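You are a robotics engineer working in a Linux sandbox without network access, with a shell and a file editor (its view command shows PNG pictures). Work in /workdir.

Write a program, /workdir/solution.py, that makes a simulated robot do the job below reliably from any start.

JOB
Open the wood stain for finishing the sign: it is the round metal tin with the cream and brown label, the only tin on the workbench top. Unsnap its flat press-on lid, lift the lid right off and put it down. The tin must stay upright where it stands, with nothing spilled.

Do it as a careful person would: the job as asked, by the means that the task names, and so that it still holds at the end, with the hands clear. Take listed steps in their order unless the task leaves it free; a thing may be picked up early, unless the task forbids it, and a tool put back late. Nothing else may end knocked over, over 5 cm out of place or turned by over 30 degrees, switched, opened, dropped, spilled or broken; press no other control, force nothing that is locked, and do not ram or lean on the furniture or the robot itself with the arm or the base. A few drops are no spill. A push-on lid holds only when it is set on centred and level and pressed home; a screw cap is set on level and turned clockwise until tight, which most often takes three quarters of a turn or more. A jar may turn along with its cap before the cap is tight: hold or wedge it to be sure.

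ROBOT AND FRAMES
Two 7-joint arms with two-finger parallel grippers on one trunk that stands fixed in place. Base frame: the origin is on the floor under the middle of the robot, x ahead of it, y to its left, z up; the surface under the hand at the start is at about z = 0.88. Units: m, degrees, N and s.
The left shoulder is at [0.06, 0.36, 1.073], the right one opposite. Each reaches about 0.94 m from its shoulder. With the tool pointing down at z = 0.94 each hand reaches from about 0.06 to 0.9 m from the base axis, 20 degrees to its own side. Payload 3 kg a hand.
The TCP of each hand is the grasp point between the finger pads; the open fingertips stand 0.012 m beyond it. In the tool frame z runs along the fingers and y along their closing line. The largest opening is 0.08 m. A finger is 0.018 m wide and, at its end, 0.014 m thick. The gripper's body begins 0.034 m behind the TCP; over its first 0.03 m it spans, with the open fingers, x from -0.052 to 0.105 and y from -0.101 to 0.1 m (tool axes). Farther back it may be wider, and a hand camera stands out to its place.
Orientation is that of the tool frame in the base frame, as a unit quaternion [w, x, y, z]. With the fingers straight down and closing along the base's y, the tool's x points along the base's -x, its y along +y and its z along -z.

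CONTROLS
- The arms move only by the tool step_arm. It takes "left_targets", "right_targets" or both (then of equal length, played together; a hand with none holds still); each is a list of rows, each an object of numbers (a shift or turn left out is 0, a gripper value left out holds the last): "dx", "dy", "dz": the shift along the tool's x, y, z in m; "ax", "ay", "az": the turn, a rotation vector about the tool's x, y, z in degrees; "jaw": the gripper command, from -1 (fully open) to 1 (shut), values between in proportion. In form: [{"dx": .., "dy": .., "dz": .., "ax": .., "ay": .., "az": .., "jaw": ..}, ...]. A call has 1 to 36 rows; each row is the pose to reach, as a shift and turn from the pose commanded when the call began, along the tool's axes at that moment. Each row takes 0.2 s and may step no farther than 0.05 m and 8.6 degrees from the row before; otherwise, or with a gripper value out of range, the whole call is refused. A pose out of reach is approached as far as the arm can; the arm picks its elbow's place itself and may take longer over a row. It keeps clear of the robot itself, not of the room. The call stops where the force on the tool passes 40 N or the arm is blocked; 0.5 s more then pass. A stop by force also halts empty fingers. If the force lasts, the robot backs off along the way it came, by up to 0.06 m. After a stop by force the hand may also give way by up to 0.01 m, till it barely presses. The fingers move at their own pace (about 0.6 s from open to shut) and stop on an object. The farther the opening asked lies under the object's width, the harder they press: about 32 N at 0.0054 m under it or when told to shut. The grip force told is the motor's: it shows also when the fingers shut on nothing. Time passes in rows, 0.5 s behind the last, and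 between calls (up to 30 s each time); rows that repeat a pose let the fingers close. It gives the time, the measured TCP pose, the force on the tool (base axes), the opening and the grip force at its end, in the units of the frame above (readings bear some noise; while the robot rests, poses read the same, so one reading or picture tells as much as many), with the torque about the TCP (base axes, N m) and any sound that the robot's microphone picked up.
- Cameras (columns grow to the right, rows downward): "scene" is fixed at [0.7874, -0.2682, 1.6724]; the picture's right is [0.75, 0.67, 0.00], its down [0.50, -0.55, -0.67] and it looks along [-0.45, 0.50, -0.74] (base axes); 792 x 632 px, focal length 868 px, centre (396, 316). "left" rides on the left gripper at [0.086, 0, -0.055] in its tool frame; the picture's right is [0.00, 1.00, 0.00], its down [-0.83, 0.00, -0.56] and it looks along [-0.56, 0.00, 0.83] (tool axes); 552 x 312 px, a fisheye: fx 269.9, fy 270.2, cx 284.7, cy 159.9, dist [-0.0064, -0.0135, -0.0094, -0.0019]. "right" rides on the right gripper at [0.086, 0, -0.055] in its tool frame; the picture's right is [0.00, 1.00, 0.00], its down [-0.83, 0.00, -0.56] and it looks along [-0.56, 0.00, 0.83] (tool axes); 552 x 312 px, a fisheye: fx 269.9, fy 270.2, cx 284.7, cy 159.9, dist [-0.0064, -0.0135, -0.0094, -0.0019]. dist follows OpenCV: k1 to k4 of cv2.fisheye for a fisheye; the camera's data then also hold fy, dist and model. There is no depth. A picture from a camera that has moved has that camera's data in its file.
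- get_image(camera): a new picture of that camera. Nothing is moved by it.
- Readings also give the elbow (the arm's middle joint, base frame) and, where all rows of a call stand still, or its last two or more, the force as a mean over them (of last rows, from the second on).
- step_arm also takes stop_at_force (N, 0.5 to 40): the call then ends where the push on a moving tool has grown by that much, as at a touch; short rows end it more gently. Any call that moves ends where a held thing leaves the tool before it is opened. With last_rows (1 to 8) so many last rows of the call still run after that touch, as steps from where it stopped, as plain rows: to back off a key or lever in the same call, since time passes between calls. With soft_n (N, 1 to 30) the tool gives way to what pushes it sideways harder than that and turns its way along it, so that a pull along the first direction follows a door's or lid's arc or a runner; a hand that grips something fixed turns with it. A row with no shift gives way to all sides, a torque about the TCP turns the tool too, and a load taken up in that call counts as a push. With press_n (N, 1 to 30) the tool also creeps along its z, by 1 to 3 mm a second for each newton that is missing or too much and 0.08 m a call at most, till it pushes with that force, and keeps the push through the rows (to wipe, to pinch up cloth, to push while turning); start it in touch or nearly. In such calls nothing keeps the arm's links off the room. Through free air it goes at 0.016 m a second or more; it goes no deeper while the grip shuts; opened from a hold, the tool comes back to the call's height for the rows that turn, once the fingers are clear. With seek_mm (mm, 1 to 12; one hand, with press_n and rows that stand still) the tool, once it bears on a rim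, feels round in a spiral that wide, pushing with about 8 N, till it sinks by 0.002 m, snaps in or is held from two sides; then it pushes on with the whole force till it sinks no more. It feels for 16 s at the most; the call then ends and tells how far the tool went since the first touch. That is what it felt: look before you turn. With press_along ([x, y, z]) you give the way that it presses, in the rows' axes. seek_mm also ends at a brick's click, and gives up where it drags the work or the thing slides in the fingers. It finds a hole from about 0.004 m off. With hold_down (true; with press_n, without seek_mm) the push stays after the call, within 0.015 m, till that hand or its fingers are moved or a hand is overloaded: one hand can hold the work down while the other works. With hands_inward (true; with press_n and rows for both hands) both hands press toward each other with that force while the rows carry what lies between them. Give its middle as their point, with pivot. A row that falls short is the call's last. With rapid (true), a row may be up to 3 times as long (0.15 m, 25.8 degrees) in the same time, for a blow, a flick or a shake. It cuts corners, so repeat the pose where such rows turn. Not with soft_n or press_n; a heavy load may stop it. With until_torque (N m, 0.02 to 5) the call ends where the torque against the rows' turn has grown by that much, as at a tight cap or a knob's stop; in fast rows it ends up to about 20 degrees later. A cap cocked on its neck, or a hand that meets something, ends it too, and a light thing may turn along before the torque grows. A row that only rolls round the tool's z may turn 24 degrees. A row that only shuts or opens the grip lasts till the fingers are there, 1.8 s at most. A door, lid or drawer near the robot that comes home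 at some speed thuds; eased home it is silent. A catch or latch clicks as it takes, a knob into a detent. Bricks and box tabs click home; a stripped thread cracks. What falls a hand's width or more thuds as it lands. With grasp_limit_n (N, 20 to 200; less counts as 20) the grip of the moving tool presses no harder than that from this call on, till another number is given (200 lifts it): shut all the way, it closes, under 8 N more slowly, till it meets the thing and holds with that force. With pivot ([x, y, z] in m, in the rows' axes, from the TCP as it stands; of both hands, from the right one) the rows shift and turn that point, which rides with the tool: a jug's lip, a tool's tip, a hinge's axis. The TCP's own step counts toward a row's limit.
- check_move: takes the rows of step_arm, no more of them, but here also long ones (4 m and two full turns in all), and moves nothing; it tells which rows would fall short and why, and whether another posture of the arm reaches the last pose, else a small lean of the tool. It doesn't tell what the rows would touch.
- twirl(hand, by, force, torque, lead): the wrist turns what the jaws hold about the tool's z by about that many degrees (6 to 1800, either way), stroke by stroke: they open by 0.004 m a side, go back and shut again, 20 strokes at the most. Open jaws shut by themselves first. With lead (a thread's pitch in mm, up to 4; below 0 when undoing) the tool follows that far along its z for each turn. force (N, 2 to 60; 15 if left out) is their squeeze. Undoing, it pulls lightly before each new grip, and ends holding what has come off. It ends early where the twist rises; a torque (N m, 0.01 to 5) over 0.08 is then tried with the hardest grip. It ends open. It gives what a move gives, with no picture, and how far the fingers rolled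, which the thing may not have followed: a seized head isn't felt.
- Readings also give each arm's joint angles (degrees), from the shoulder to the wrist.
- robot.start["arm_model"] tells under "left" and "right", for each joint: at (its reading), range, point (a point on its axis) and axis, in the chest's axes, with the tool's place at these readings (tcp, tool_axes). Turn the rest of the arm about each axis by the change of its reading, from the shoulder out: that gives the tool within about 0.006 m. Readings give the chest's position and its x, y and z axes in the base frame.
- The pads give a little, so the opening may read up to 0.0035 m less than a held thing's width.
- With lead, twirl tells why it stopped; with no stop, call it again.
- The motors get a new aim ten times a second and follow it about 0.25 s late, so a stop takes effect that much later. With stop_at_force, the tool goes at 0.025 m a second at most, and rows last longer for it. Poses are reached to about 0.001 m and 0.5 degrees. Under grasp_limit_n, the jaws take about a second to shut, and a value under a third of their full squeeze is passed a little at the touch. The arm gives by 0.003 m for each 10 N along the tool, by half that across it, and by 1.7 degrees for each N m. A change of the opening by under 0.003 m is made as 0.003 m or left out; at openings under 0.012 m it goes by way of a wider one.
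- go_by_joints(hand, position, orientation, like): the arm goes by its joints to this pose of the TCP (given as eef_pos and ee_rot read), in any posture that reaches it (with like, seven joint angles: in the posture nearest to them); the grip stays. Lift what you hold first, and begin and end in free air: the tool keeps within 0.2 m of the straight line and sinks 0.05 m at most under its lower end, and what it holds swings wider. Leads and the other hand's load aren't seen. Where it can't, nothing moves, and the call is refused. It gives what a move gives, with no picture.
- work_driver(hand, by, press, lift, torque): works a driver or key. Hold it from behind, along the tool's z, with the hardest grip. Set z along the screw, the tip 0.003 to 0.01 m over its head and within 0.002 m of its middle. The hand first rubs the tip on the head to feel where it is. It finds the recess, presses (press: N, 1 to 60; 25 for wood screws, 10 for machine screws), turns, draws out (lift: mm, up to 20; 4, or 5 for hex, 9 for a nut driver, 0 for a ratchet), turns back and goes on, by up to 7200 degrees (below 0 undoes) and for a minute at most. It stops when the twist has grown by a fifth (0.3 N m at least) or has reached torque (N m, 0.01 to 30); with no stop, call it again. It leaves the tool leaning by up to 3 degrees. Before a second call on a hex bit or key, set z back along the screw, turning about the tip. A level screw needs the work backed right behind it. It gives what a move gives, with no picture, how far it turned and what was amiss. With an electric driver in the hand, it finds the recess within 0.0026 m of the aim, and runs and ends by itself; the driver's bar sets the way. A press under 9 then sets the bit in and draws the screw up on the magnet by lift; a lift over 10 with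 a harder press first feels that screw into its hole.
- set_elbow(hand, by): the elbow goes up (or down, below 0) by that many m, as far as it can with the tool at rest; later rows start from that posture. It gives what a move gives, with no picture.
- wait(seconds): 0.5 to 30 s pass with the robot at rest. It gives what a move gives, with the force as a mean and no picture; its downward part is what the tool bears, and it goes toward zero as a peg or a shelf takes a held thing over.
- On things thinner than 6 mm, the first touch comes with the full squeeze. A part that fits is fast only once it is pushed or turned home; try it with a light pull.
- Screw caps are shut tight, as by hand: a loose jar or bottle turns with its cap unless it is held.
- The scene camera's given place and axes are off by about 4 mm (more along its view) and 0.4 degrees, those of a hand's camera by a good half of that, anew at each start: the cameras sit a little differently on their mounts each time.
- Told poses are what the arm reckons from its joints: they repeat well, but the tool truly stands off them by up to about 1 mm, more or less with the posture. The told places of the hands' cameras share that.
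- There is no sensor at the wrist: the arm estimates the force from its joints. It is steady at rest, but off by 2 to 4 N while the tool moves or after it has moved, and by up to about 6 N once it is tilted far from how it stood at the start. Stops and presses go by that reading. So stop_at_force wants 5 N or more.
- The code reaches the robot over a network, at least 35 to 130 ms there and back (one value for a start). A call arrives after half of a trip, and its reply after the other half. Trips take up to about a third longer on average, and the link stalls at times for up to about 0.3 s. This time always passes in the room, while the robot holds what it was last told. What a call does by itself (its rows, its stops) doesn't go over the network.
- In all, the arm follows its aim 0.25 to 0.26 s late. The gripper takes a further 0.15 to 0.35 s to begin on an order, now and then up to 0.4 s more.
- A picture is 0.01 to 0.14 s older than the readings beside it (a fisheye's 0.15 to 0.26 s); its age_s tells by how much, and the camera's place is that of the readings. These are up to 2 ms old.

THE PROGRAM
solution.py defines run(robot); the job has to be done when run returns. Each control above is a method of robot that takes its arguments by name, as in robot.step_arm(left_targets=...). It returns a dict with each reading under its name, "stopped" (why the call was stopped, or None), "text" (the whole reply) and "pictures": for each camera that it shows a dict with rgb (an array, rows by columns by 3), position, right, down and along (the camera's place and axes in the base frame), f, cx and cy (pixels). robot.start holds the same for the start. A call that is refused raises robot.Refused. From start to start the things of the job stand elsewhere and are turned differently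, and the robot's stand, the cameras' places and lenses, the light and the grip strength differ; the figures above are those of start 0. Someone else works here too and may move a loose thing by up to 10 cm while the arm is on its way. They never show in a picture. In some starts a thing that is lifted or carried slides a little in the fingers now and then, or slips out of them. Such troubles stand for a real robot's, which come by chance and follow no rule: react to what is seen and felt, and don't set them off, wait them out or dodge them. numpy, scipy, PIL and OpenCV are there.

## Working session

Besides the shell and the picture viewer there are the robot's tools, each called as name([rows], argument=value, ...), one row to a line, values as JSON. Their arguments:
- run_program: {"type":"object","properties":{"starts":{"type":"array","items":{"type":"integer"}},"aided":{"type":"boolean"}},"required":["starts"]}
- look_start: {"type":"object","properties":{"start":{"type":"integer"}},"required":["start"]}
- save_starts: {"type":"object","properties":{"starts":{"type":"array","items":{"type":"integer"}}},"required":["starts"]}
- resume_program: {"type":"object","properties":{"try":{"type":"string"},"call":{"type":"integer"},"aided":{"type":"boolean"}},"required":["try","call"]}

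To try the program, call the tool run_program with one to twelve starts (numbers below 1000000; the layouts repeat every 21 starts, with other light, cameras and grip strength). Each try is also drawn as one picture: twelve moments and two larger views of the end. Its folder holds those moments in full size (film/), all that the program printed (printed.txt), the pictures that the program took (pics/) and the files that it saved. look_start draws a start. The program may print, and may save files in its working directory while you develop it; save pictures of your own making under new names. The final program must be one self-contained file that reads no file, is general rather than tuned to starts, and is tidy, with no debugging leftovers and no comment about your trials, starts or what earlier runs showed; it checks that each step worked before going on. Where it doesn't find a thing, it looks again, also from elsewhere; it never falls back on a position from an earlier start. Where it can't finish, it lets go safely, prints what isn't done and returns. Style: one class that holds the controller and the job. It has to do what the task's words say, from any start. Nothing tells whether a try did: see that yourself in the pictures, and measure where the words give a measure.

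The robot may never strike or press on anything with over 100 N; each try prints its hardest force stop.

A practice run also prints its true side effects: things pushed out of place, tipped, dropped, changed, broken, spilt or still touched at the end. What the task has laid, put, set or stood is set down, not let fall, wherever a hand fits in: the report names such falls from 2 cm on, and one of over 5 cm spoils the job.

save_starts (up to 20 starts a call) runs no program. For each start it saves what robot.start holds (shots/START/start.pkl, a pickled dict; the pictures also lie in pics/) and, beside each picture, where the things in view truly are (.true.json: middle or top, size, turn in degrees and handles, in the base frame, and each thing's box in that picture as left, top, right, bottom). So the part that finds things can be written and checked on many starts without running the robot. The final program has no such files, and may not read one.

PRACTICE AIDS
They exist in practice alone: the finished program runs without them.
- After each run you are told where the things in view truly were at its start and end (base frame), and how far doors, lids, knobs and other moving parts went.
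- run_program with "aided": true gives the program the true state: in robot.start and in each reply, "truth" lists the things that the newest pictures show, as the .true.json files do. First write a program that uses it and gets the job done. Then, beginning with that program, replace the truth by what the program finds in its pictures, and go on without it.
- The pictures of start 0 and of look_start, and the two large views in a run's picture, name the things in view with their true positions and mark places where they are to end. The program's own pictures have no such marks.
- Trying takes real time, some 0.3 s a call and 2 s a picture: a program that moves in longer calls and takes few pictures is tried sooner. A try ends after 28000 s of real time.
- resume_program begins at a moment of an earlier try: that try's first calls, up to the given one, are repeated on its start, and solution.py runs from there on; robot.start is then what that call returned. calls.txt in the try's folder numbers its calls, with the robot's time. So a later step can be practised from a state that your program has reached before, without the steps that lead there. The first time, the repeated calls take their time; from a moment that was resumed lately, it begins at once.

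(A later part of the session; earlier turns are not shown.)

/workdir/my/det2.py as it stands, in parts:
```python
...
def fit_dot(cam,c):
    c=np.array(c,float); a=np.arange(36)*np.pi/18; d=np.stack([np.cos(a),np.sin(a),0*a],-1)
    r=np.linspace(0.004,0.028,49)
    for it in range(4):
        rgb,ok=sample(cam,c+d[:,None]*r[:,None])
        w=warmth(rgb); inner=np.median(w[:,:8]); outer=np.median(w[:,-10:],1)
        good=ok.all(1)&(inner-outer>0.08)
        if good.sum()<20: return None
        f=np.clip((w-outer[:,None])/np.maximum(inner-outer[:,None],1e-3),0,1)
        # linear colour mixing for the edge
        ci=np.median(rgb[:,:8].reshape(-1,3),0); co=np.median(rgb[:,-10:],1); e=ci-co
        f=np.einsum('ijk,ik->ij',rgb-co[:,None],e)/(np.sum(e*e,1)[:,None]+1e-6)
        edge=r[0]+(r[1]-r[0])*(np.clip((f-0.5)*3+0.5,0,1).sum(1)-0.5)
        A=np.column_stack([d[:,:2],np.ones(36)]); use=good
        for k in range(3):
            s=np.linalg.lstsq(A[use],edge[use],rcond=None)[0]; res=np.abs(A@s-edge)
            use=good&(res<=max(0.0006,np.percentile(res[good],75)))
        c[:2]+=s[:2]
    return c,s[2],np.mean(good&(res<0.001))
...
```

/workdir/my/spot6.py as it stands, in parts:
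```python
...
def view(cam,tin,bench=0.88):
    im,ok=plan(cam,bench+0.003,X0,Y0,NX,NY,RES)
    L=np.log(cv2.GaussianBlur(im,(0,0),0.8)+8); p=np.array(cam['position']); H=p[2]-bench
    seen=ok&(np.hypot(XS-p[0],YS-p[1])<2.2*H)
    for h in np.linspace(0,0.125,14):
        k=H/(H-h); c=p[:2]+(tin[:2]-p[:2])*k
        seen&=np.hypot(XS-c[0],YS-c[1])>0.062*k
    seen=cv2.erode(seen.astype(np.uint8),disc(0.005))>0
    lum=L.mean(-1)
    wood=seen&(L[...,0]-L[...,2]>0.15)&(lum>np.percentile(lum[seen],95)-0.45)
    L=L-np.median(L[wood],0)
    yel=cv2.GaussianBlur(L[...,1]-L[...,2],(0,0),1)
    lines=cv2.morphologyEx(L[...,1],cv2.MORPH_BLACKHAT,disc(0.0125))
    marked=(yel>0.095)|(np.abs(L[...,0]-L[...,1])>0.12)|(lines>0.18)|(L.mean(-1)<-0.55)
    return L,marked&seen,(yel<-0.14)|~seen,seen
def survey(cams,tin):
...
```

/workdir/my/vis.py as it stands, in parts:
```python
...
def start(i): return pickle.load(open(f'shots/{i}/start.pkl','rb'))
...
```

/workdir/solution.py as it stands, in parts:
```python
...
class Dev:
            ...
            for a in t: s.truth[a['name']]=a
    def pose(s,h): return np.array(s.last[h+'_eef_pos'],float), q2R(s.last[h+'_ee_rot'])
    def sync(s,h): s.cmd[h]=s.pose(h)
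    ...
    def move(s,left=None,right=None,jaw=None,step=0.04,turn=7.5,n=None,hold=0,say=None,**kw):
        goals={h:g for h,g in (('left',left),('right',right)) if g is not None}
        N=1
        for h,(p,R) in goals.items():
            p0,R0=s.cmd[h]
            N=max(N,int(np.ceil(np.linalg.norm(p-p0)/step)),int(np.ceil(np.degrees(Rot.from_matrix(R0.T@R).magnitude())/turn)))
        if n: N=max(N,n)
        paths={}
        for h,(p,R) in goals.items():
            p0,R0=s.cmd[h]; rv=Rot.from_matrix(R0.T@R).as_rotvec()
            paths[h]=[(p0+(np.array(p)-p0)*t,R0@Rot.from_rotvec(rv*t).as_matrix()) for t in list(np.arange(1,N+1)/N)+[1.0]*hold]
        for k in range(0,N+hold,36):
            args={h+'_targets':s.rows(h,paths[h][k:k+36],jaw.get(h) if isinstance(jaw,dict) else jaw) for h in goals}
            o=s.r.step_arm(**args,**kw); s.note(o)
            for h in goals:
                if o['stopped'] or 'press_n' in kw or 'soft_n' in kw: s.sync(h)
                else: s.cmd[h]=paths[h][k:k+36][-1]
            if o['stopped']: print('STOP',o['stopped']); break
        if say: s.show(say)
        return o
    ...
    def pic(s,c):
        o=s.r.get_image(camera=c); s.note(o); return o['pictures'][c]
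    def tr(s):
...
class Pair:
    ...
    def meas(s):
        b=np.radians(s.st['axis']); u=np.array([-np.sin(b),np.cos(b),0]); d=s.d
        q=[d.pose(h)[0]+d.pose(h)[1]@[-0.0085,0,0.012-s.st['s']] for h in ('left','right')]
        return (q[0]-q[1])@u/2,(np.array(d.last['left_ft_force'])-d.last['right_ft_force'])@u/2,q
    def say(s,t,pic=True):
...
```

View /workdir/my/a.png

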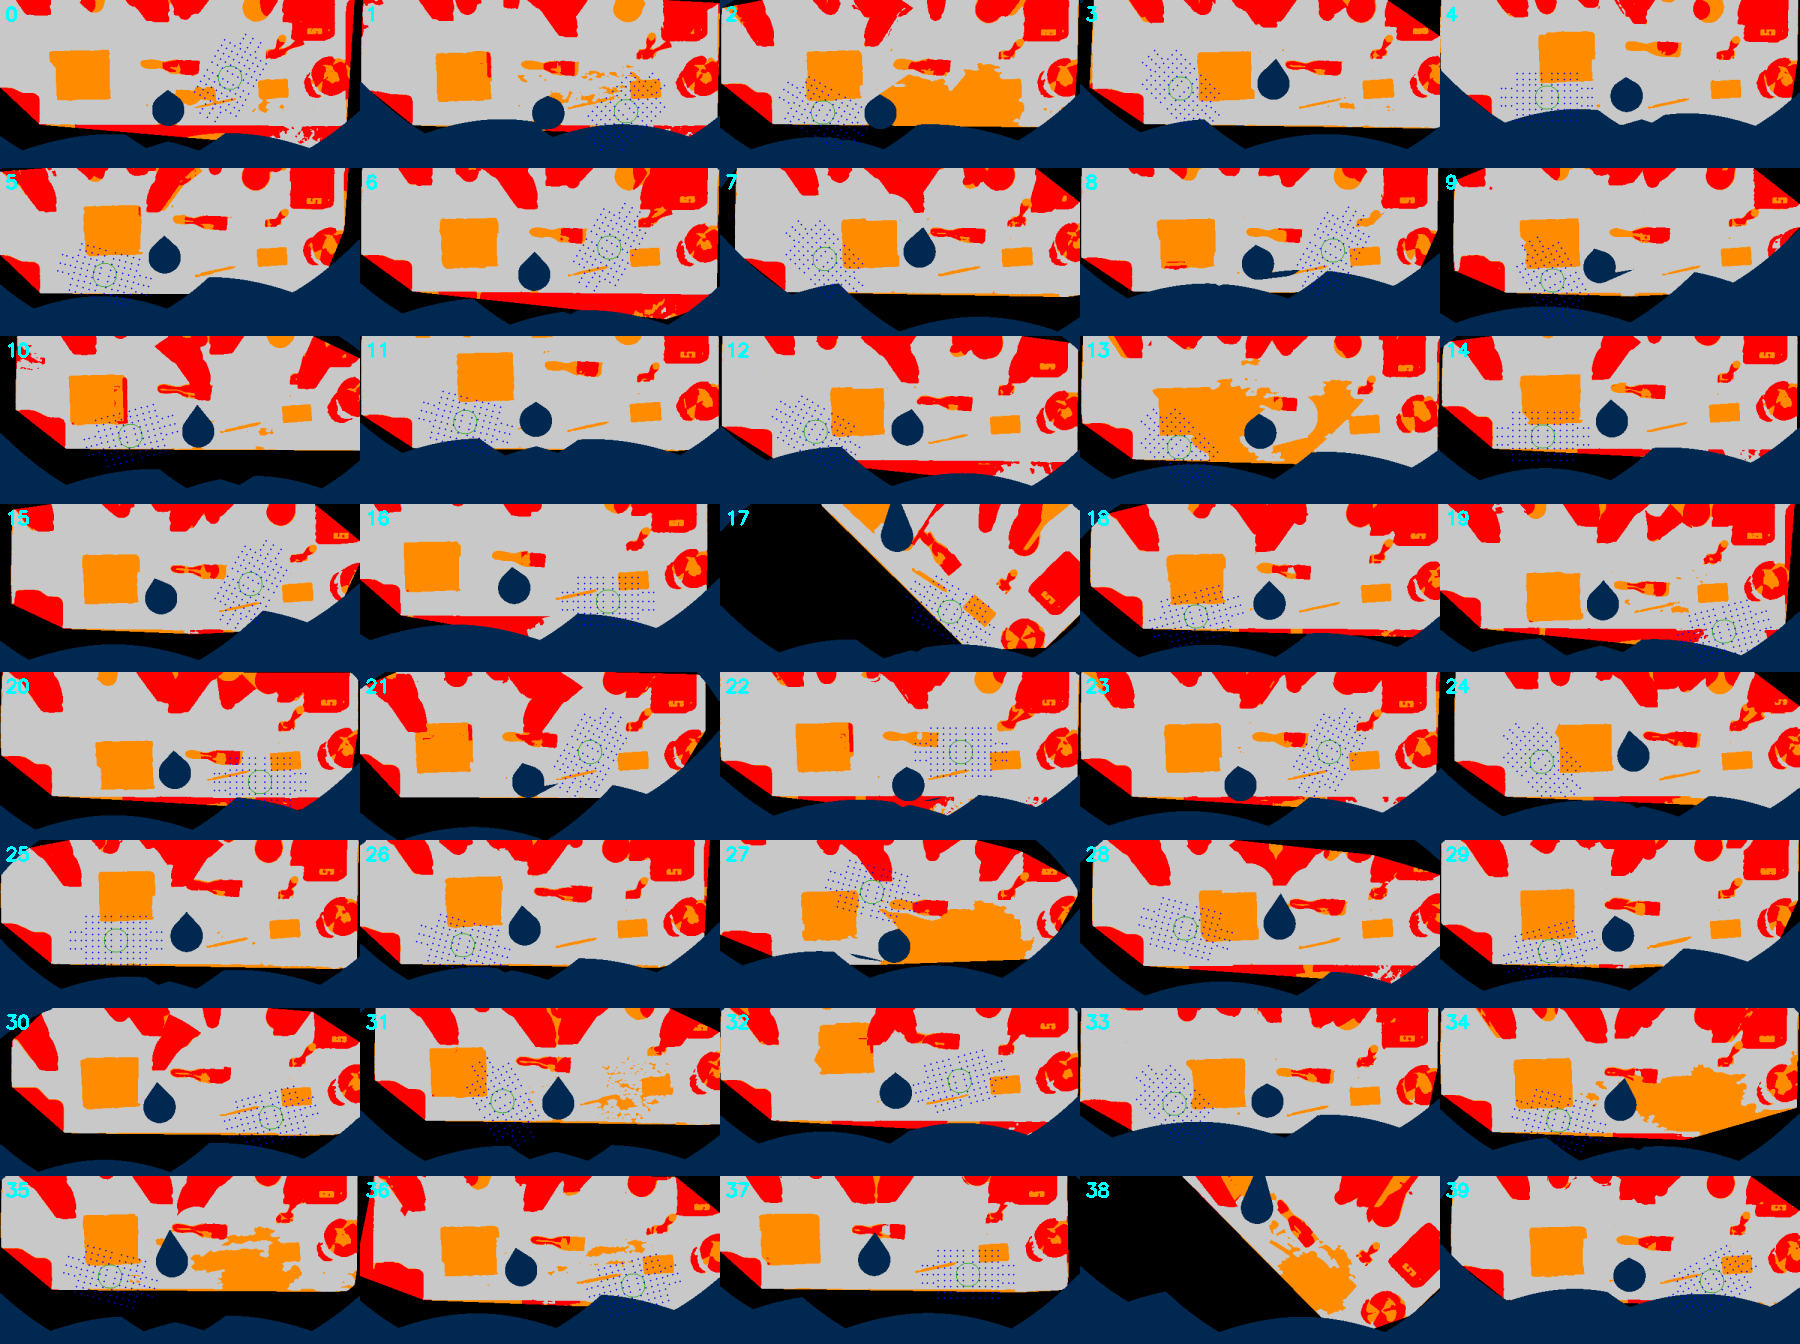

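```bash
cd /workdir; python3 - <<'EOF'
s=open('my/spot6.py').read()
s=s.replace("""    wood=seen&(L[...,0]-L[...,2]>0.15)&(lum>np.percentile(lum[seen],95)-0.45)
""","""    wood=seen&(L[...,0]-L[...,2]>0.15)&(lum>np.percentile(lum[seen],95)-0.45)&(im[...,1]<235)
""")
s=s.replace("""    marked=(yel>0.095)|(np.abs(L[...,0]-L[...,1])>0.12)|(lines>0.18)|(L.mean(-1)<-0.55)
""","""    lum=L.mean(-1); edge=np.hypot(*np.gradient(lum))
    marked=(yel>0.095)|(L[...,0]-L[...,1]>0.1)|(lines>0.18)|(edge>0.07)|(lum<-0.55)|((yel<-0.1)&(lum<-0.15))
""")
open('my/spot6.py','w').write(s)
EOF
python3 my/spot6.py $(seq 0 39)
```

```text
0 c3.0 [ 0.67 -0.22] 60 lid 28 hand 19 | 1 c2.9 [ 0.545 -0.335] 0 lid 9 hand 58
2 c17.7 [0.72  0.095] 0 lid 18 hand 42 | 3 c2.0 [0.63 0.33] -45 lid 25 hand 15
4 c3.2 [0.59  0.345] -30 lid 23 hand 29 | 5 c1.0 [0.555 0.315] -15 lid 23 hand 52
6 c2.7 [ 0.545 -0.34 ] 0 lid 6 hand 61 | 7 c2.0 [0.62  0.315] -45 lid 36 hand 14
8 c5.2 [ 0.65  -0.305] 60 lid 10 hand 0 | 9 c9.2 [ 0.65 -0.31] 60 lid 10 hand 27
10 c6.3 [ 0.585 -0.365] 30 lid 3 hand 78 | 11 c1.5 [0.64 0.31] -15 lid 33 hand 35
12 c2.7 [0.605 0.35 ] -45 lid 19 hand 28 | 13 c5.3 [ 0.665 -0.28 ] 60 lid 21 hand 18
14 c2.6 [ 0.595 -0.335] 15 lid 9 hand 60 | 15 c3.1 [ 0.665 -0.295] 60 lid 28 hand 35
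16 c3.1 [ 0.595 -0.285] 0 lid 9 hand 65 | 17 c4.8 [ 0.555 -0.21 ] -30 lid 1 hand 40
18 c3.1 [ 0.545 -0.38 ] 15 lid 8 hand 65 | 19 c5.6 [ 0.535 -0.345] 0 lid 1 hand 31
20 c6.6 [ 0.535 -0.375] 30 lid 1 hand 27 | 21 c3.0 [ 0.665 -0.21 ] 60 lid 25 hand 30
22 c1.8 [ 0.665 -0.255] 0 lid 26 hand 30 | 23 c3.2 [ 0.545 -0.335] 0 lid 9 hand 65
24 c2.0 [0.625 0.325] -45 lid 20 hand 15 | 25 c1.0 [0.58  0.265] 0 lid 30 hand 53
26 c1.0 [0.56  0.315] -15 lid 28 hand 48 | 27 c3.5 [ 0.545 -0.335] 0 lid 9 hand 65
28 c1.9 [0.61 0.32] -45 lid 40 hand 5 | 29 c5.7 [0.535 0.295] 0 lid 0 hand 50
30 c3.6 [ 0.545 -0.38 ] 15 lid 8 hand 65 | 31 c3.0 [0.615 0.155] -60 lid 28 hand 40
32 c1.0 [0.61 0.31] 0 lid 28 hand 37 | 33 c2.1 [0.6   0.355] -45 lid 25 hand 22
34 c6.0 [ 0.67 -0.28] 60 lid 26 hand 15 | 35 NONE
36 c2.5 [ 0.655 -0.255] 45 lid 26 hand 45 | 37 c2.7 [ 0.595 -0.29 ] 0 lid 6 hand 61
38 c9.6 [ 0.585 -0.165] -15 lid -1 hand 88 | 39 c7.1 [ 0.555 -0.38 ] 15 lid 2 hand 63
```

View /workdir/my/a.png

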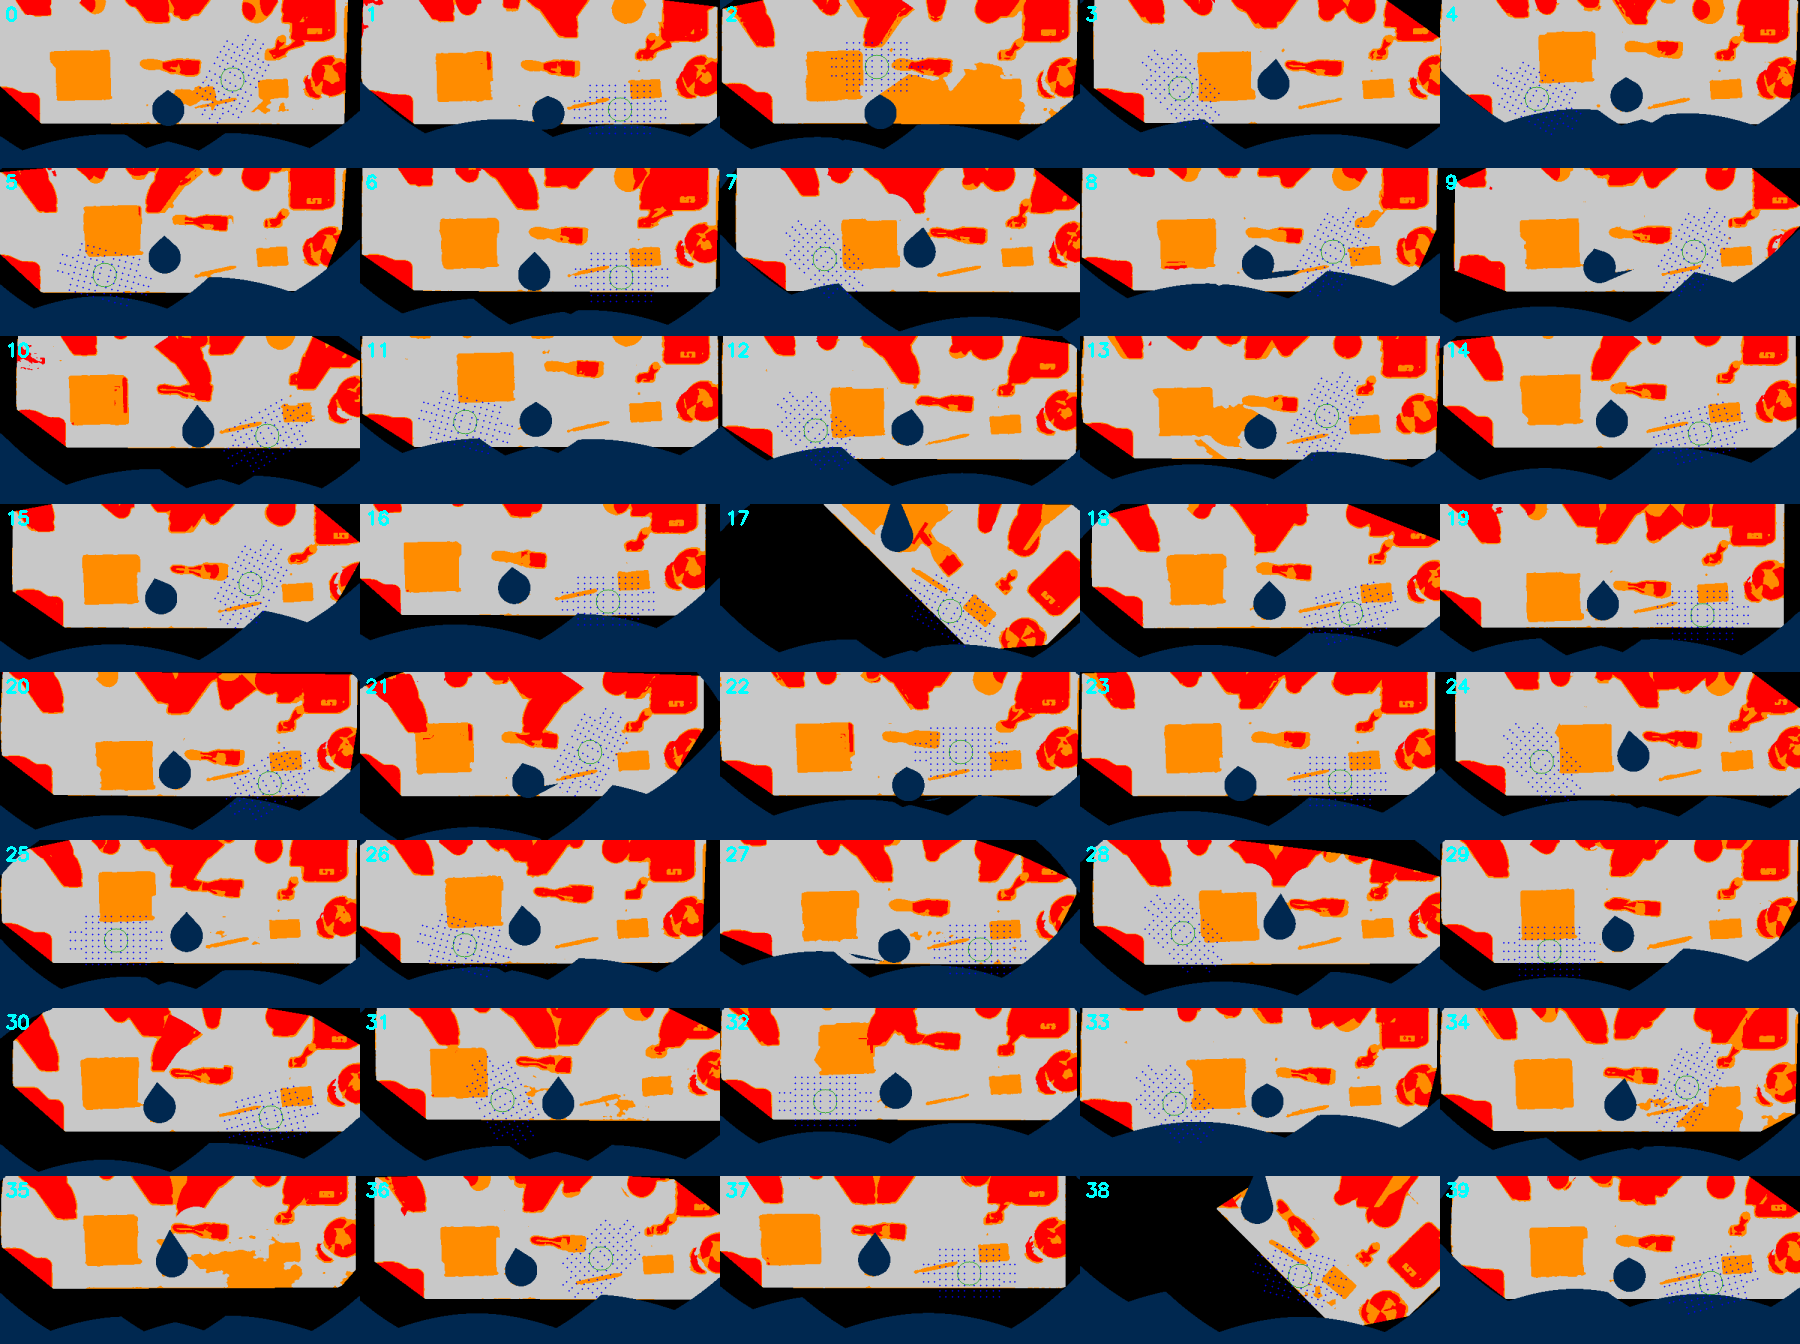

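```bash
cd /workdir; cat > my/sol.py <<'EOF'
"""Open the tin of wood stain and lay its lid on the bench.

The lid is wider than a gripper opens, so the two hands work as one pair of tongs:
the shut fingertips come in from opposite sides as wedges, seat on the tin's rim,
prise the lid up, keep it clamped between them and set it down on bare bench.
"""
import cv2
import numpy as np
from scipy.spatial.transform import Rotation

HANDS = ("left", "right")
SIDE = {"left": 1, "right": -1}
UP = np.array([0.0, 0.0, 1.0])

# The robot (m, degrees).
SHOULDER = np.array([0.06, 0.36, 1.073])
TIP_AHEAD = 0.012        # fingertip beyond the TCP
TIP_WIDTH = 0.017        # of the pad, along the tool's x
NOTCH = 0.0158           # from the fingertip back to where the lid's edge lodges
WEDGE_PITCH = 58.0       # fingers below the level while prising
CARRY_PITCH = 75.0       # steeper, so that the cameras clear the bench

# The work.
BENCH_Z = 0.88
TIN_HEIGHT = 0.121       # with its lid
TIN_RADIUS = 0.053
LID_RADIUS = 0.052
LID_THICKNESS = 0.0035
DOT_RADIUS = 0.0158      # the orange mark in the middle of the lid

# The plan of the bench on which things are looked for.
CELL = 0.0025
PLAN = np.stack(np.meshgrid(np.arange(0.25, 1.1, CELL), np.arange(-0.75, 0.75, CELL), indexing="ij"), -1)


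class Unfinished(Exception):
    """The job can't be taken any further."""


class TinOpener:
    def __init__(self, robot):
        self.robot = robot
        self.reading = dict(robot.start)
        self.aim = {hand: self.pose(hand) for hand in HANDS}    # poses last commanded
        self.tongs = None                                       # state of the pair of hands
        self.top = BENCH_Z + TIN_HEIGHT                         # height of the closed lid
        self.z_error = {hand: 0.0 for hand in HANDS}            # of each arm, found by touch
        self.sight_error = np.zeros(3)                          # of the camera that aims
        self.tin = None
        self.popped = False

    # ------------------------------------------------------------------ geometry

    @staticmethod
    def heading(degrees):
        return np.array([np.cos(np.radians(degrees)), np.sin(np.radians(degrees)), 0.0])

    @classmethod
    def finger_pose(cls, point, bearing, pitch, back=0.0):
        """Tool pose of a hand that stands towards `bearing`, camera outward, and has
        `point` on the upper face of its shut fingers, `back` behind their tip."""
        out, p = cls.heading(bearing), np.radians(pitch)
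        along = -out * np.cos(p) - UP * np.sin(p)
        face = -out * np.sin(p) + UP * np.cos(p)
        position = point + (back - TIP_AHEAD) * along - TIP_WIDTH / 2 * face
        return position, np.column_stack([-face, np.cross(face, along), along])

    def tongs_poses(self, x, y, z, half, pitch, axis, back):
        """Both hands facing each other across (x, y, z), each `half` away from it."""
        poses = {}
        for hand in HANDS:
            bearing = axis + 90 * SIDE[hand]
            point = np.array([x, y, z + self.z_error[hand]]) + half * self.heading(bearing)
            poses[hand] = self.finger_pose(point, bearing, pitch, back)
        return poses

    # ------------------------------------------------------------------ arm control

    def note(self, reply):
        self.reading.update(reply)
        self.popped |= any("heard" in line and "pop" in line for line in reply["text"].splitlines())
        return reply

    def pose(self, hand):
        w, x, y, z = self.reading[hand + "_ee_rot"]
        return np.array(self.reading[hand + "_eef_pos"], float), Rotation.from_quat([x, y, z, w]).as_matrix()

    def rows(self, path):
        """Arguments of step_arm or check_move for a list of {hand: pose}."""
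        targets = {}
        for hand in path[0]:
            origin, axes = self.aim[hand]
            targets[hand + "_targets"] = []
            for poses in path:
                position, rotation = poses[hand]
                shift = axes.T @ (position - origin)
                turn = Rotation.from_matrix(axes.T @ rotation).as_rotvec(degrees=True)
                row = dict(zip(("dx", "dy", "dz", "ax", "ay", "az"), map(float, [*shift, *turn])), jaw=1.0)
                targets[hand + "_targets"].append(row)
        return targets

    def reachable(self, *path):
        return "every row is in reach" in self.robot.check_move(**self.rows(path))["text"]

    def play(self, path, **options):
        """Follow a list of {hand: pose}; False if the arms were stopped on the way."""
        for first in range(0, len(path), 36):
            part = path[first:first + 36]
            if self.note(self.robot.step_arm(**self.rows(part), **options))["stopped"]:
                self.aim.update({hand: self.pose(hand) for hand in part[0]})
                return False
            self.aim.update(part[-1])
        return True

    def move(self, goals, step=0.04, hold=0, **options):
        """Take the hands named in `goals` straight to these poses."""
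        turns = {h: Rotation.from_matrix(self.aim[h][1].T @ goals[h][1]).as_rotvec() for h in goals}
        count = int(max(max(np.linalg.norm(goals[h][0] - self.aim[h][0]) / step,
                            np.degrees(np.linalg.norm(turns[h])) / 7.5) for h in goals)) + 1
        path = [{h: (self.aim[h][0] + t * (goals[h][0] - self.aim[h][0]),
                     self.aim[h][1] @ Rotation.from_rotvec(t * turns[h]).as_matrix()) for h in goals}
                for t in np.arange(1, count + 1) / count]
        return self.play(path + [goals] * hold, **options)

    def place_tongs(self, step=0.04, hold=0, **state):
        self.tongs = {"pitch": WEDGE_PITCH, "axis": 0.0, "back": 0.0, **state}
        return self.move(self.tongs_poses(**self.tongs), step, hold)

    def shift_tongs(self, count, ease=False, **change):
        """Change the state of the pair in `count` rows, keeping the hands in step."""
        old, self.tongs = self.tongs, {**self.tongs, **change}
        times = np.arange(1, count + 1) / count
        if ease:
            times = (1 - np.cos(np.pi * times)) / 2
        return self.play([self.tongs_poses(**{k: old[k] + t * (self.tongs[k] - old[k]) for k in old})
                          for t in [*times, 1.0]])

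    def settle_tongs(self):
        """In free air, take out what the hands miss their poses by."""
        self.aim = {hand: self.pose(hand) for hand in HANDS}
        self.shift_tongs(1)

    def feel_tongs(self):
        """Measured half opening, height of each hand and squeeze of the pair."""
        local = np.array([-TIP_WIDTH / 2, 0, TIP_AHEAD - self.tongs["back"]])
        left, right = (position + rotation @ local for position, rotation in map(self.pose, HANDS))
        across = self.heading(self.tongs["axis"] + 90)
        force = np.subtract(self.reading["left_ft_force"], self.reading["right_ft_force"])
        heights = np.array([left[2] - self.z_error["left"], right[2] - self.z_error["right"]])
        return (left - right) @ across / 2, heights, force @ across / 2

    # ------------------------------------------------------------------ seeing

    def picture(self, camera):
        return self.note(self.robot.get_image(camera=camera))["pictures"][camera]

    @staticmethod
    def sample(picture, points, z):
        """Colours at a grid of (x, y) points at height z, and which of them are in view."""
        rays = np.dstack([points, np.full(points.shape[:2], z)]) - picture["position"]
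        x, y, depth = (rays @ np.array(picture[axis]) for axis in ("right", "down", "along"))
        if "fish" in str(picture.get("model")):
            radius = np.hypot(x, y) + 1e-12
            angle = np.arctan2(radius, depth)
            scale = angle * np.polyval([*picture["dist"][::-1], 1], angle ** 2) / radius
            seen = angle < 1.0
        else:
            scale, seen = 1 / np.maximum(depth, 1e-3), depth > 0.01
        u = picture["cx"] + picture["f"] * x * scale
        v = picture["cy"] + picture.get("fy", picture["f"]) * y * scale
        rows, columns = picture["rgb"].shape[:2]
        seen &= (u >= 0) & (u <= columns - 1) & (v >= 0) & (v <= rows - 1)
        colours = cv2.remap(picture["rgb"].astype(np.float32), u.astype(np.float32), v.astype(np.float32),
                            cv2.INTER_LINEAR)
        return colours, seen

    @staticmethod
    def warmth(colours):
        return (colours[..., 0] - colours[..., 2]) / (colours[..., 0] + colours[..., 2] + 30)

    def fit_dot(self, picture, guess, z):
        """Middle of the lid's round orange mark near `guess`, or None if there is no such mark."""
        angles = np.radians(np.arange(0, 360, 10))
        basis = np.column_stack([np.cos(angles), np.sin(angles), np.ones_like(angles)])
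        radii = np.linspace(0.004, 0.028, 49)
        middle = np.array(guess, float)
        for _ in range(4):
            colours, seen = self.sample(picture, middle + basis[:, None, :2] * radii[:, None], z)
            inner = np.median(colours[:, :8], axis=(0, 1))
            outer = np.median(colours[:, -10:], axis=1)
            good = seen.all(1) & (self.warmth(inner) - self.warmth(outer) > 0.08)
            if good.sum() < 24:
                return None
            contrast = inner - outer
            share = np.einsum("ijk,ik->ij", colours - outer[:, None], contrast)
            share /= (contrast ** 2).sum(1, keepdims=True) + 1e-6
            edge = radii[0] + (radii[1] - radii[0]) * (np.clip(3 * share - 1, 0, 1).sum(1) - 0.5)
            used = good
            for _ in range(3):
                circle = np.linalg.lstsq(basis[used], edge[used], rcond=None)[0]
                miss = np.abs(basis @ circle - edge)
                used = good & (miss <= max(0.0006, np.percentile(miss[good], 75)))
            middle += circle[:2]
        if np.mean(good & (miss < 0.001)) < 0.7 or abs(circle[2] - DOT_RADIUS) > 0.002:
            return None
        return np.append(middle, z)

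    def find_lid(self, picture, z):
        """Middle of the lid if the picture shows it lying level at height z, else None."""
        colours, seen = self.sample(picture, PLAN, z)
        warmth = cv2.GaussianBlur(self.warmth(colours), (0, 0), 1.2)

        def ring(image, radius, count):
            return [np.roll(image, np.round(self.heading(a)[:2] * radius / CELL).astype(int), (0, 1))
                    for a in np.arange(count) * 360 / count]

        inner = np.min(ring(np.where(seen, warmth, 0), 0.008, 8), axis=0)
        outer = np.sort(ring(np.where(seen, warmth, 1), 0.027, 12), axis=0)
        score = inner - outer[-2] - 0.5 * np.abs(outer[6])
        for _ in range(5):
            best = PLAN[np.unravel_index(np.argmax(score), score.shape)]
            if score.max() < 0.05:
                break
            middle = self.fit_dot(picture, best, z)
            if middle is not None:
                return middle
            score[np.linalg.norm(PLAN - best, axis=-1) < 0.025] = -1
        return None

    @staticmethod
    def disc(radius):
        size = 2 * round(radius / CELL) + 1
        return cv2.getStructuringElement(cv2.MORPH_ELLIPSE, (size, size))

    def bench_view(self, picture):
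        """One picture laid onto the bench: log colours relative to the bare wood, cells
        that are plainly something else, cells that are pale (paper, or only glare), cells seen."""
        bench = self.top - TIN_HEIGHT
        colours, seen = self.sample(picture, PLAN, bench + 0.003)
        eye = np.array(picture["position"])
        height = eye[2] - bench
        seen &= np.linalg.norm(PLAN - eye[:2], axis=-1) < 2.2 * height
        for rise in np.linspace(0, TIN_HEIGHT, 12):
            spread = height / max(height - rise, 0.02)
            shadow = eye[:2] + (self.tin[:2] - eye[:2]) * spread
            seen &= np.linalg.norm(PLAN - shadow, axis=-1) > (TIN_RADIUS + 0.009) * spread
        seen = cv2.erode(seen.astype(np.uint8), self.disc(0.005)) > 0
        log = np.log(cv2.GaussianBlur(colours, (0, 0), 0.8) + 8)
        wood = seen & (log[..., 0] - log[..., 2] > 0.15) & (colours[..., 1] < 235)
        if wood.sum() < 500:
            return log * 0, seen & False, seen | True, seen & False
        wood &= log.mean(-1) > np.percentile(log.mean(-1)[wood], 95) - 0.45
        log -= np.median(log[wood], axis=0)
        light, red = log.mean(-1), log[..., 0] - log[..., 1]
        yellow = cv2.GaussianBlur(log[..., 1] - log[..., 2], (0, 0), 1)
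        lines = cv2.morphologyEx(log[..., 1], cv2.MORPH_BLACKHAT, self.disc(0.0125))
        marked = ((yellow > 0.095) | (red > 0.1) | (lines > 0.18) | (np.hypot(*np.gradient(light)) > 0.07)
                  | (light < -0.55) | ((yellow < -0.1) & (light < -0.15)))
        return log, marked & seen, (yellow < -0.14) | ~seen, seen

    def map_bench(self, pictures):
        """Cells of bare bench, and cells where something tall may stand."""
        log, marked, pale, seen = map(np.array, zip(*map(self.bench_view, pictures)))
        busy = cv2.morphologyEx((marked.any(0) | pale.all(0)).astype(np.uint8), cv2.MORPH_CLOSE, self.disc(0.005))
        regions = cv2.connectedComponents(1 - busy, connectivity=4)[1]
        woody = (busy == 0) & (seen & (np.abs(log).max(-1) < 0.15)).any(0)
        if not woody.any():
            return woody, woody
        bare = regions == np.argmax(np.bincount(regions[woody]))
        outline = cv2.convexHull(cv2.findNonZero(bare.astype(np.uint8)))
        dark = (seen & (log.min(-1) < -0.5)).any(0) & (cv2.fillConvexPoly(busy * 0, outline, 1) > 0)
        spread = np.where(seen[..., None], log, -9).max(0) - np.where(seen[..., None], log, 9).min(0)
        shifting = (spread.max(-1) > 0.35) | (seen.sum(0) < 2)
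        tall = cv2.morphologyEx((dark & shifting).astype(np.uint8), cv2.MORPH_OPEN, self.disc(0.0075))
        return bare, (cv2.dilate(tall, self.disc(0.035)) > 0) & dark

    def rank_spots(self, bare, tall):
        """Places (x, y, axis of the pair) where the lid and both hands fit, best first."""
        room, headroom = (cv2.distanceTransform(m.astype(np.uint8), cv2.DIST_L2, 5) * CELL for m in (bare, ~tall))

        def least(field, points):
            cells = np.clip(np.round((points - PLAN[0, 0]) / CELL).astype(int), 0, np.array(field.shape) - 1)
            return field[cells[..., 0], cells[..., 1]].min(1)

        def lack(have, want):
            return np.maximum(1 - have / want, 0) ** 2

        # Outlines of the hands and of the fingertips, along and across the pair's axis.
        hand = [(r, t) for r in np.linspace(0.02, 0.125, 5) for t in np.linspace(-0.1, 0.1, 9)]
        hand += [(r, t) for r in (0.145, 0.17, 0.19) for t in (-0.035, 0, 0.035)]
        hands = np.vstack([hand, np.negative(hand)])
        tips = np.array([(r, t) for r in (-0.075, 0.075) for t in (-0.014, 0.014)])

        fits = room[::2, ::2] > LID_RADIUS - 0.004
        places, margin = PLAN[::2, ::2][fits], room[::2, ::2][fits] - LID_RADIUS
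        ranked = []
        for axis in range(-60, 61, 15):
            basis = np.array([self.heading(axis + 90)[:2], self.heading(axis)[:2]])
            outline = places[:, None] + hands @ basis
            to_tin = np.linalg.norm(outline - self.tin[:2], axis=-1).min(1) - TIN_RADIUS
            stretch = np.max([np.linalg.norm(places + SIDE[h] * 0.115 * basis[0] - SHOULDER[:2] * [1, SIDE[h]], axis=1)
                              for h in HANDS], axis=0)
            cost = (4 * lack(margin, 0.025) + 10 * lack(least(headroom, outline), 0.035) + 8 * lack(to_tin, 0.05)
                    + 2 * lack(least(room, places[:, None] + tips @ basis), 0.012) + (axis / 60) ** 2
                    + (np.maximum(places[:, 0] - 0.6, 0) / 0.07) ** 2
                    + np.linalg.norm(places - self.tin[:2], axis=1) / 0.3)
            usable = (to_tin > 0.025) & (stretch < 0.775)
            ranked += [(c, *place, axis) for c, place in zip(cost[usable], places[usable])]
        return [spot[1:] for spot in sorted(ranked)]

    # ------------------------------------------------------------------ finding the work

    def overlook(self, left_y, right_y, x=0.48):
        """Both hands high above the bench's near side, pointing down; their two pictures."""
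        down = np.diag([-1.0, 1.0, -1.0])
        self.move({hand: (np.array([x, y, self.top + 0.21]), down) for hand, y in zip(HANDS, (left_y, right_y))},
                  hold=1)
        return [self.picture(hand) for hand in HANDS]

    def search_lid(self, z):
        """Look for the lid at height z, from several places."""
        for view in ((0.2, -0.2, 0.48), (0.35, 0.05, 0.6), (-0.05, -0.35, 0.6)):
            for picture in self.overlook(*view) + [self.picture("scene")]:
                lid = self.find_lid(picture, z)
                if lid is not None:
                    return lid
        return None

    def find_tin(self):
        for camera in ("scene", *HANDS):
            self.tin = self.find_lid(self.robot.start["pictures"][camera], self.top)
            if self.tin is not None:
                return
        self.tin = self.search_lid(self.top)
        if self.tin is None:
            raise Unfinished("the tin wasn't found")

    def look_pose(self, hand, bearing):
        point = np.array([*self.tin[:2], self.top + 0.12]) + 0.06 * self.heading(bearing)
        return self.finger_pose(point, bearing, WEDGE_PITCH)

    def sight_lid(self, bearing):
        """Where the left camera sees the lid from this side of the tin."""
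        self.move({"left": self.look_pose("left", bearing), "right": self.look_pose("right", -90)}, hold=2)
        return self.find_lid(self.picture("left"), self.top)

    def calibrate_sight(self):
        """Look at the lid from two sides: the camera's error turns with the hand, the lid doesn't."""
        bearings = (140, 90)
        first, second = (Rotation.from_euler("z", b, degrees=True).as_matrix() for b in bearings)
        for _ in range(4):
            sights = [self.sight_lid(bearing) for bearing in bearings]
            if sights[0] is None or sights[1] is None:
                found = self.search_lid(self.top)
                self.tin = self.tin if found is None else found
                continue
            error = np.append(np.linalg.solve((first - second)[:2, :2], (sights[0] - sights[1])[:2]), 0)
            if np.linalg.norm(error) < 0.02 and np.linalg.norm(sights[1] - self.tin) < 0.03:
                self.sight_error = second @ error
                self.tin = sights[1] - self.sight_error
                return
            self.tin = sights[1]
        raise Unfinished("the tin's place couldn't be made sure of")

    def locate_lid(self):
        """The exact place of the lid on top of the tin, or None if it isn't seen there."""
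        lid = self.sight_lid(90)
        return None if lid is None else lid - self.sight_error

    def touch_lid(self):
        """Rest both fingertips on the closed lid to learn its height as each arm reckons it."""
        heel = TIP_WIDTH * np.cos(np.radians(WEDGE_PITCH))
        self.place_tongs(x=self.tin[0], y=self.tin[1], z=self.top + heel + 0.03, half=0.031)
        self.shift_tongs(5, z=self.top + heel + 0.004)
        self.settle_tongs()
        for depth in np.arange(0.002, 0.0125, 0.0015):
            self.shift_tongs(2, z=self.top + heel - depth)
            heights = self.feel_tongs()[1]
            if np.all(heights - self.tongs["z"] > 0.002):
                break
        touched = np.all(heights - self.tongs["z"] > 0.002) and np.ptp(heights) < 0.004
        self.shift_tongs(4, z=self.top + 0.06, half=0.05)
        if touched:
            self.top = heights.mean() - heel
            self.z_error = {h: self.z_error[h] + z - heights.mean() for h, z in zip(HANDS, heights)}
        return touched

    def choose_spots(self):
        """Survey the bench and list places for the lid that the arms can reach."""
        pictures = self.overlook(0.35, 0.07) + self.overlook(-0.07, -0.35)
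        self.overlook_maps = self.map_bench(pictures)
        return self.rank_spots(*self.overlook_maps)

    # ------------------------------------------------------------------ the job

    def holding(self):
        half, _, squeeze = self.feel_tongs()
        return half - self.tongs["half"] > 0.0015 and squeeze > 4

    def tin_is_open(self):
        """Whether the stain shows where the lid was."""
        offsets = np.stack(np.meshgrid(*[np.linspace(-0.025, 0.025, 11)] * 2), -1)
        colours, _ = self.sample(self.picture("left"), self.tin[:2] + offsets, self.top - LID_THICKNESS)
        self.open_look = (np.median(self.warmth(colours)), np.median(colours[..., 1]))
        return np.mean((self.warmth(colours) > 0.15) & (colours[..., 1] < 110)) > 0.5

    def prise(self, lid):
        """Wedge the lid off the tin and lift it; True if it is held above the open tin."""
        top = self.top
        clear = LID_RADIUS + 0.006 + abs(lid[1] - self.tin[1])
        self.place_tongs(x=lid[0], y=self.tin[1], z=top + 0.02, half=clear + 0.01)
        self.shift_tongs(4, z=top - 0.0027, half=clear)
        self.settle_tongs()
        self.shift_tongs(round(clear / 0.0013) - 38, half=LID_RADIUS - 0.0025)   # against the lid's edge
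        self.shift_tongs(2, z=top - 0.005)                                       # down onto the rim
        self.shift_tongs(2, z=top - 0.0047, half=LID_RADIUS - 0.005)
        for overlap in np.arange(0.006, 0.0185, 0.002):
            went = self.shift_tongs(1, z=top - 0.004, half=LID_RADIUS - overlap)
            if not went or self.feel_tongs()[0] < LID_RADIUS - 0.0055:
                break
        self.shift_tongs(2, z=top - 0.002, half=LID_RADIUS - 0.014)
        if self.feel_tongs()[0] < LID_RADIUS - 0.0045:
            self.shift_tongs(10, ease=True, z=top + 0.05)
            if self.holding() and self.tin_is_open():
                return True
            self.shift_tongs(12, ease=True, z=top - 0.001)
        self.shift_tongs(14, half=LID_RADIUS + 0.008)
        self.shift_tongs(4, z=top + 0.06, half=LID_RADIUS + 0.02)
        return False

    def set_down(self, spots):
        """Carry the clamped lid to the first of the spots that will do, and let it go there."""
        pitch = np.radians(self.tongs["pitch"])
        self.tongs.update(back=NOTCH, half=self.tongs["half"] + NOTCH * np.cos(pitch),
                          z=self.tongs["z"] + NOTCH * np.sin(pitch))
        self.shift_tongs(10, ease=True, pitch=CARRY_PITCH)
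        pitch, high = np.radians(CARRY_PITCH), self.tongs["z"]
        low = self.top - TIN_HEIGHT + NOTCH * np.sin(pitch) + TIP_WIDTH * np.cos(pitch)
        for _ in range(12):
            if not spots:
                break
            x, y, axis = spots[0]
            over = {**self.tongs, "x": x, "y": y, "axis": axis}
            if not self.reachable(self.tongs_poses(**over), self.tongs_poses(**{**over, "z": low, "half": 0.065})):
                spots = [s for s in spots if s[2] != axis or np.hypot(s[0] - x, s[1] - y) > 0.025]
                continue
            way = np.hypot(x - self.tongs["x"], y - self.tongs["y"]) + abs(axis - self.tongs["axis"]) / 250
            self.shift_tongs(int(way / 0.016) + 4, ease=True, **over)
            if not self.holding():
                return
            self.shift_tongs(12, ease=True, z=low + 0.02)
            for gap in (0.01, 0.001):
                self.shift_tongs(3, z=low + gap)
                blocked = self.feel_tongs()[1].mean() - self.tongs["z"] > 0.003
                if blocked:
                    break
            if not blocked:
                self.shift_tongs(3, z=low - 0.0005, half=LID_RADIUS - 0.001)
                self.shift_tongs(18, half=LID_RADIUS + 0.006)
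                self.shift_tongs(3, z=low + 0.003, half=LID_RADIUS + 0.011)
                self.shift_tongs(8, z=high)
                return
            self.shift_tongs(12, ease=True, z=high)
            spots = [s for s in spots if np.hypot(s[0] - x, s[1] - y) > 0.05]
        raise Unfinished("no free place for the lid was found")

    def run(self):
        self.find_tin()
        for _ in range(3):
            self.calibrate_sight()
            if self.touch_lid():
                break
        else:
            raise Unfinished("the lid couldn't be felt")
        spots = self.choose_spots()
        for _ in range(4):
            lid = self.locate_lid()
            if lid is None:
                raise Unfinished("the lid isn't on the tin")
            if not self.popped:
                self.tin = lid
            if self.prise(lid):
                break
        else:
            raise Unfinished("the lid couldn't be taken off")
        self.set_down(spots)
        lid = self.find_lid(self.picture("left"), self.top - TIN_HEIGHT + LID_THICKNESS)
        print("The tin is open and its lid lies on the bench." if lid is not None else "lid not seen")


def run(robot):
    try:
        TinOpener(robot).run()
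    except Unfinished as reason:
        print("Not done:", reason)
EOF
cat > my/dbg.py <<'EOF'


# ---- practice instrumentation
np.set_printoptions(precision=1, suppress=True, linewidth=200)
_T={}
def _wrap(name,after):
    f=getattr(TinOpener,name)
    def g(self,*a,**k):
        r=f(self,*a,**k); after(self,r,a,k); return r
    setattr(TinOpener,name,g)
def _note(s,r,a,k):
    t=r.get('truth') or []
    if isinstance(t,dict): t=t.get('things',[])
    for x in t: _T[x['name']]=x
    if r.get('stopped'): print('STOP',r['stopped'][:80])
_wrap('note',_note)
def _err(p): return (np.array(p[:2])-_T['lid']['centre'][:2])*1000 if 'lid' in _T and p is not None else None
def _lid():
    if 'lid' not in _T: return ''
    l=_T['lid']; t=_T.get('wood stain tin',l); return f"lid-tin {np.round((np.array(l['centre'])-t['centre'])*1000-[0,0,61])} tilt {l['tilt']} tin {t['centre'][:2]}"
_wrap('calibrate_sight',lambda s,r,a,k:print('K cal err',_err(s.tin),'bias',s.sight_error[:2]*1000))
_wrap('locate_lid',lambda s,r,a,k:print('K loc err',_err(r),_lid()))
_wrap('touch_lid',lambda s,r,a,k:print('K touch',r,'top %.1f dz %.1f'%(s.top*1000,s.z_error['left']*1000)))
_wrap('tin_is_open',lambda s,r,a,k:print('open',r,np.array(s.open_look)*[100,1]))
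_wrap('prise',lambda s,r,a,k:print('K prise',r,'popped',s.popped,_lid()))
def _st(s,r,a,k):
    h,z,H=s.feel_tongs(); print('  cmd h%.1f z%.1f | h%.1f z%s H%.0f %s'%(s.tongs['half']*1000,(s.tongs['z']-s.top)*1000,h*1000,(z-s.top)*1000,H,'P' if s.popped else ''))
_wrap('shift_tongs',_st)
def _spots(s,r,a,k):
    print('K spot',len(r),np.array(r[0])*[1000,1000,1] if r else None)
    bare,tall=s.overlook_maps; v=np.zeros(bare.shape+(3,),np.uint8); v[bare]=200; v[tall]=(0,0,255)
    if r: cv2.circle(v,tuple(int(q) for q in ((np.array(r[0][:2])-PLAN[0,0])/CELL)[::-1]),21,(0,160,0),1)
    cv2.imwrite('map.png',v[::-1,::-1])
_wrap('choose_spots',_spots)
_wrap('reachable',lambda s,r,a,k:r or print('K unreachable'))
EOF
cat my/sol.py my/dbg.py > solution.py; python3 -c "import solution"
```

```text
(no output)
```

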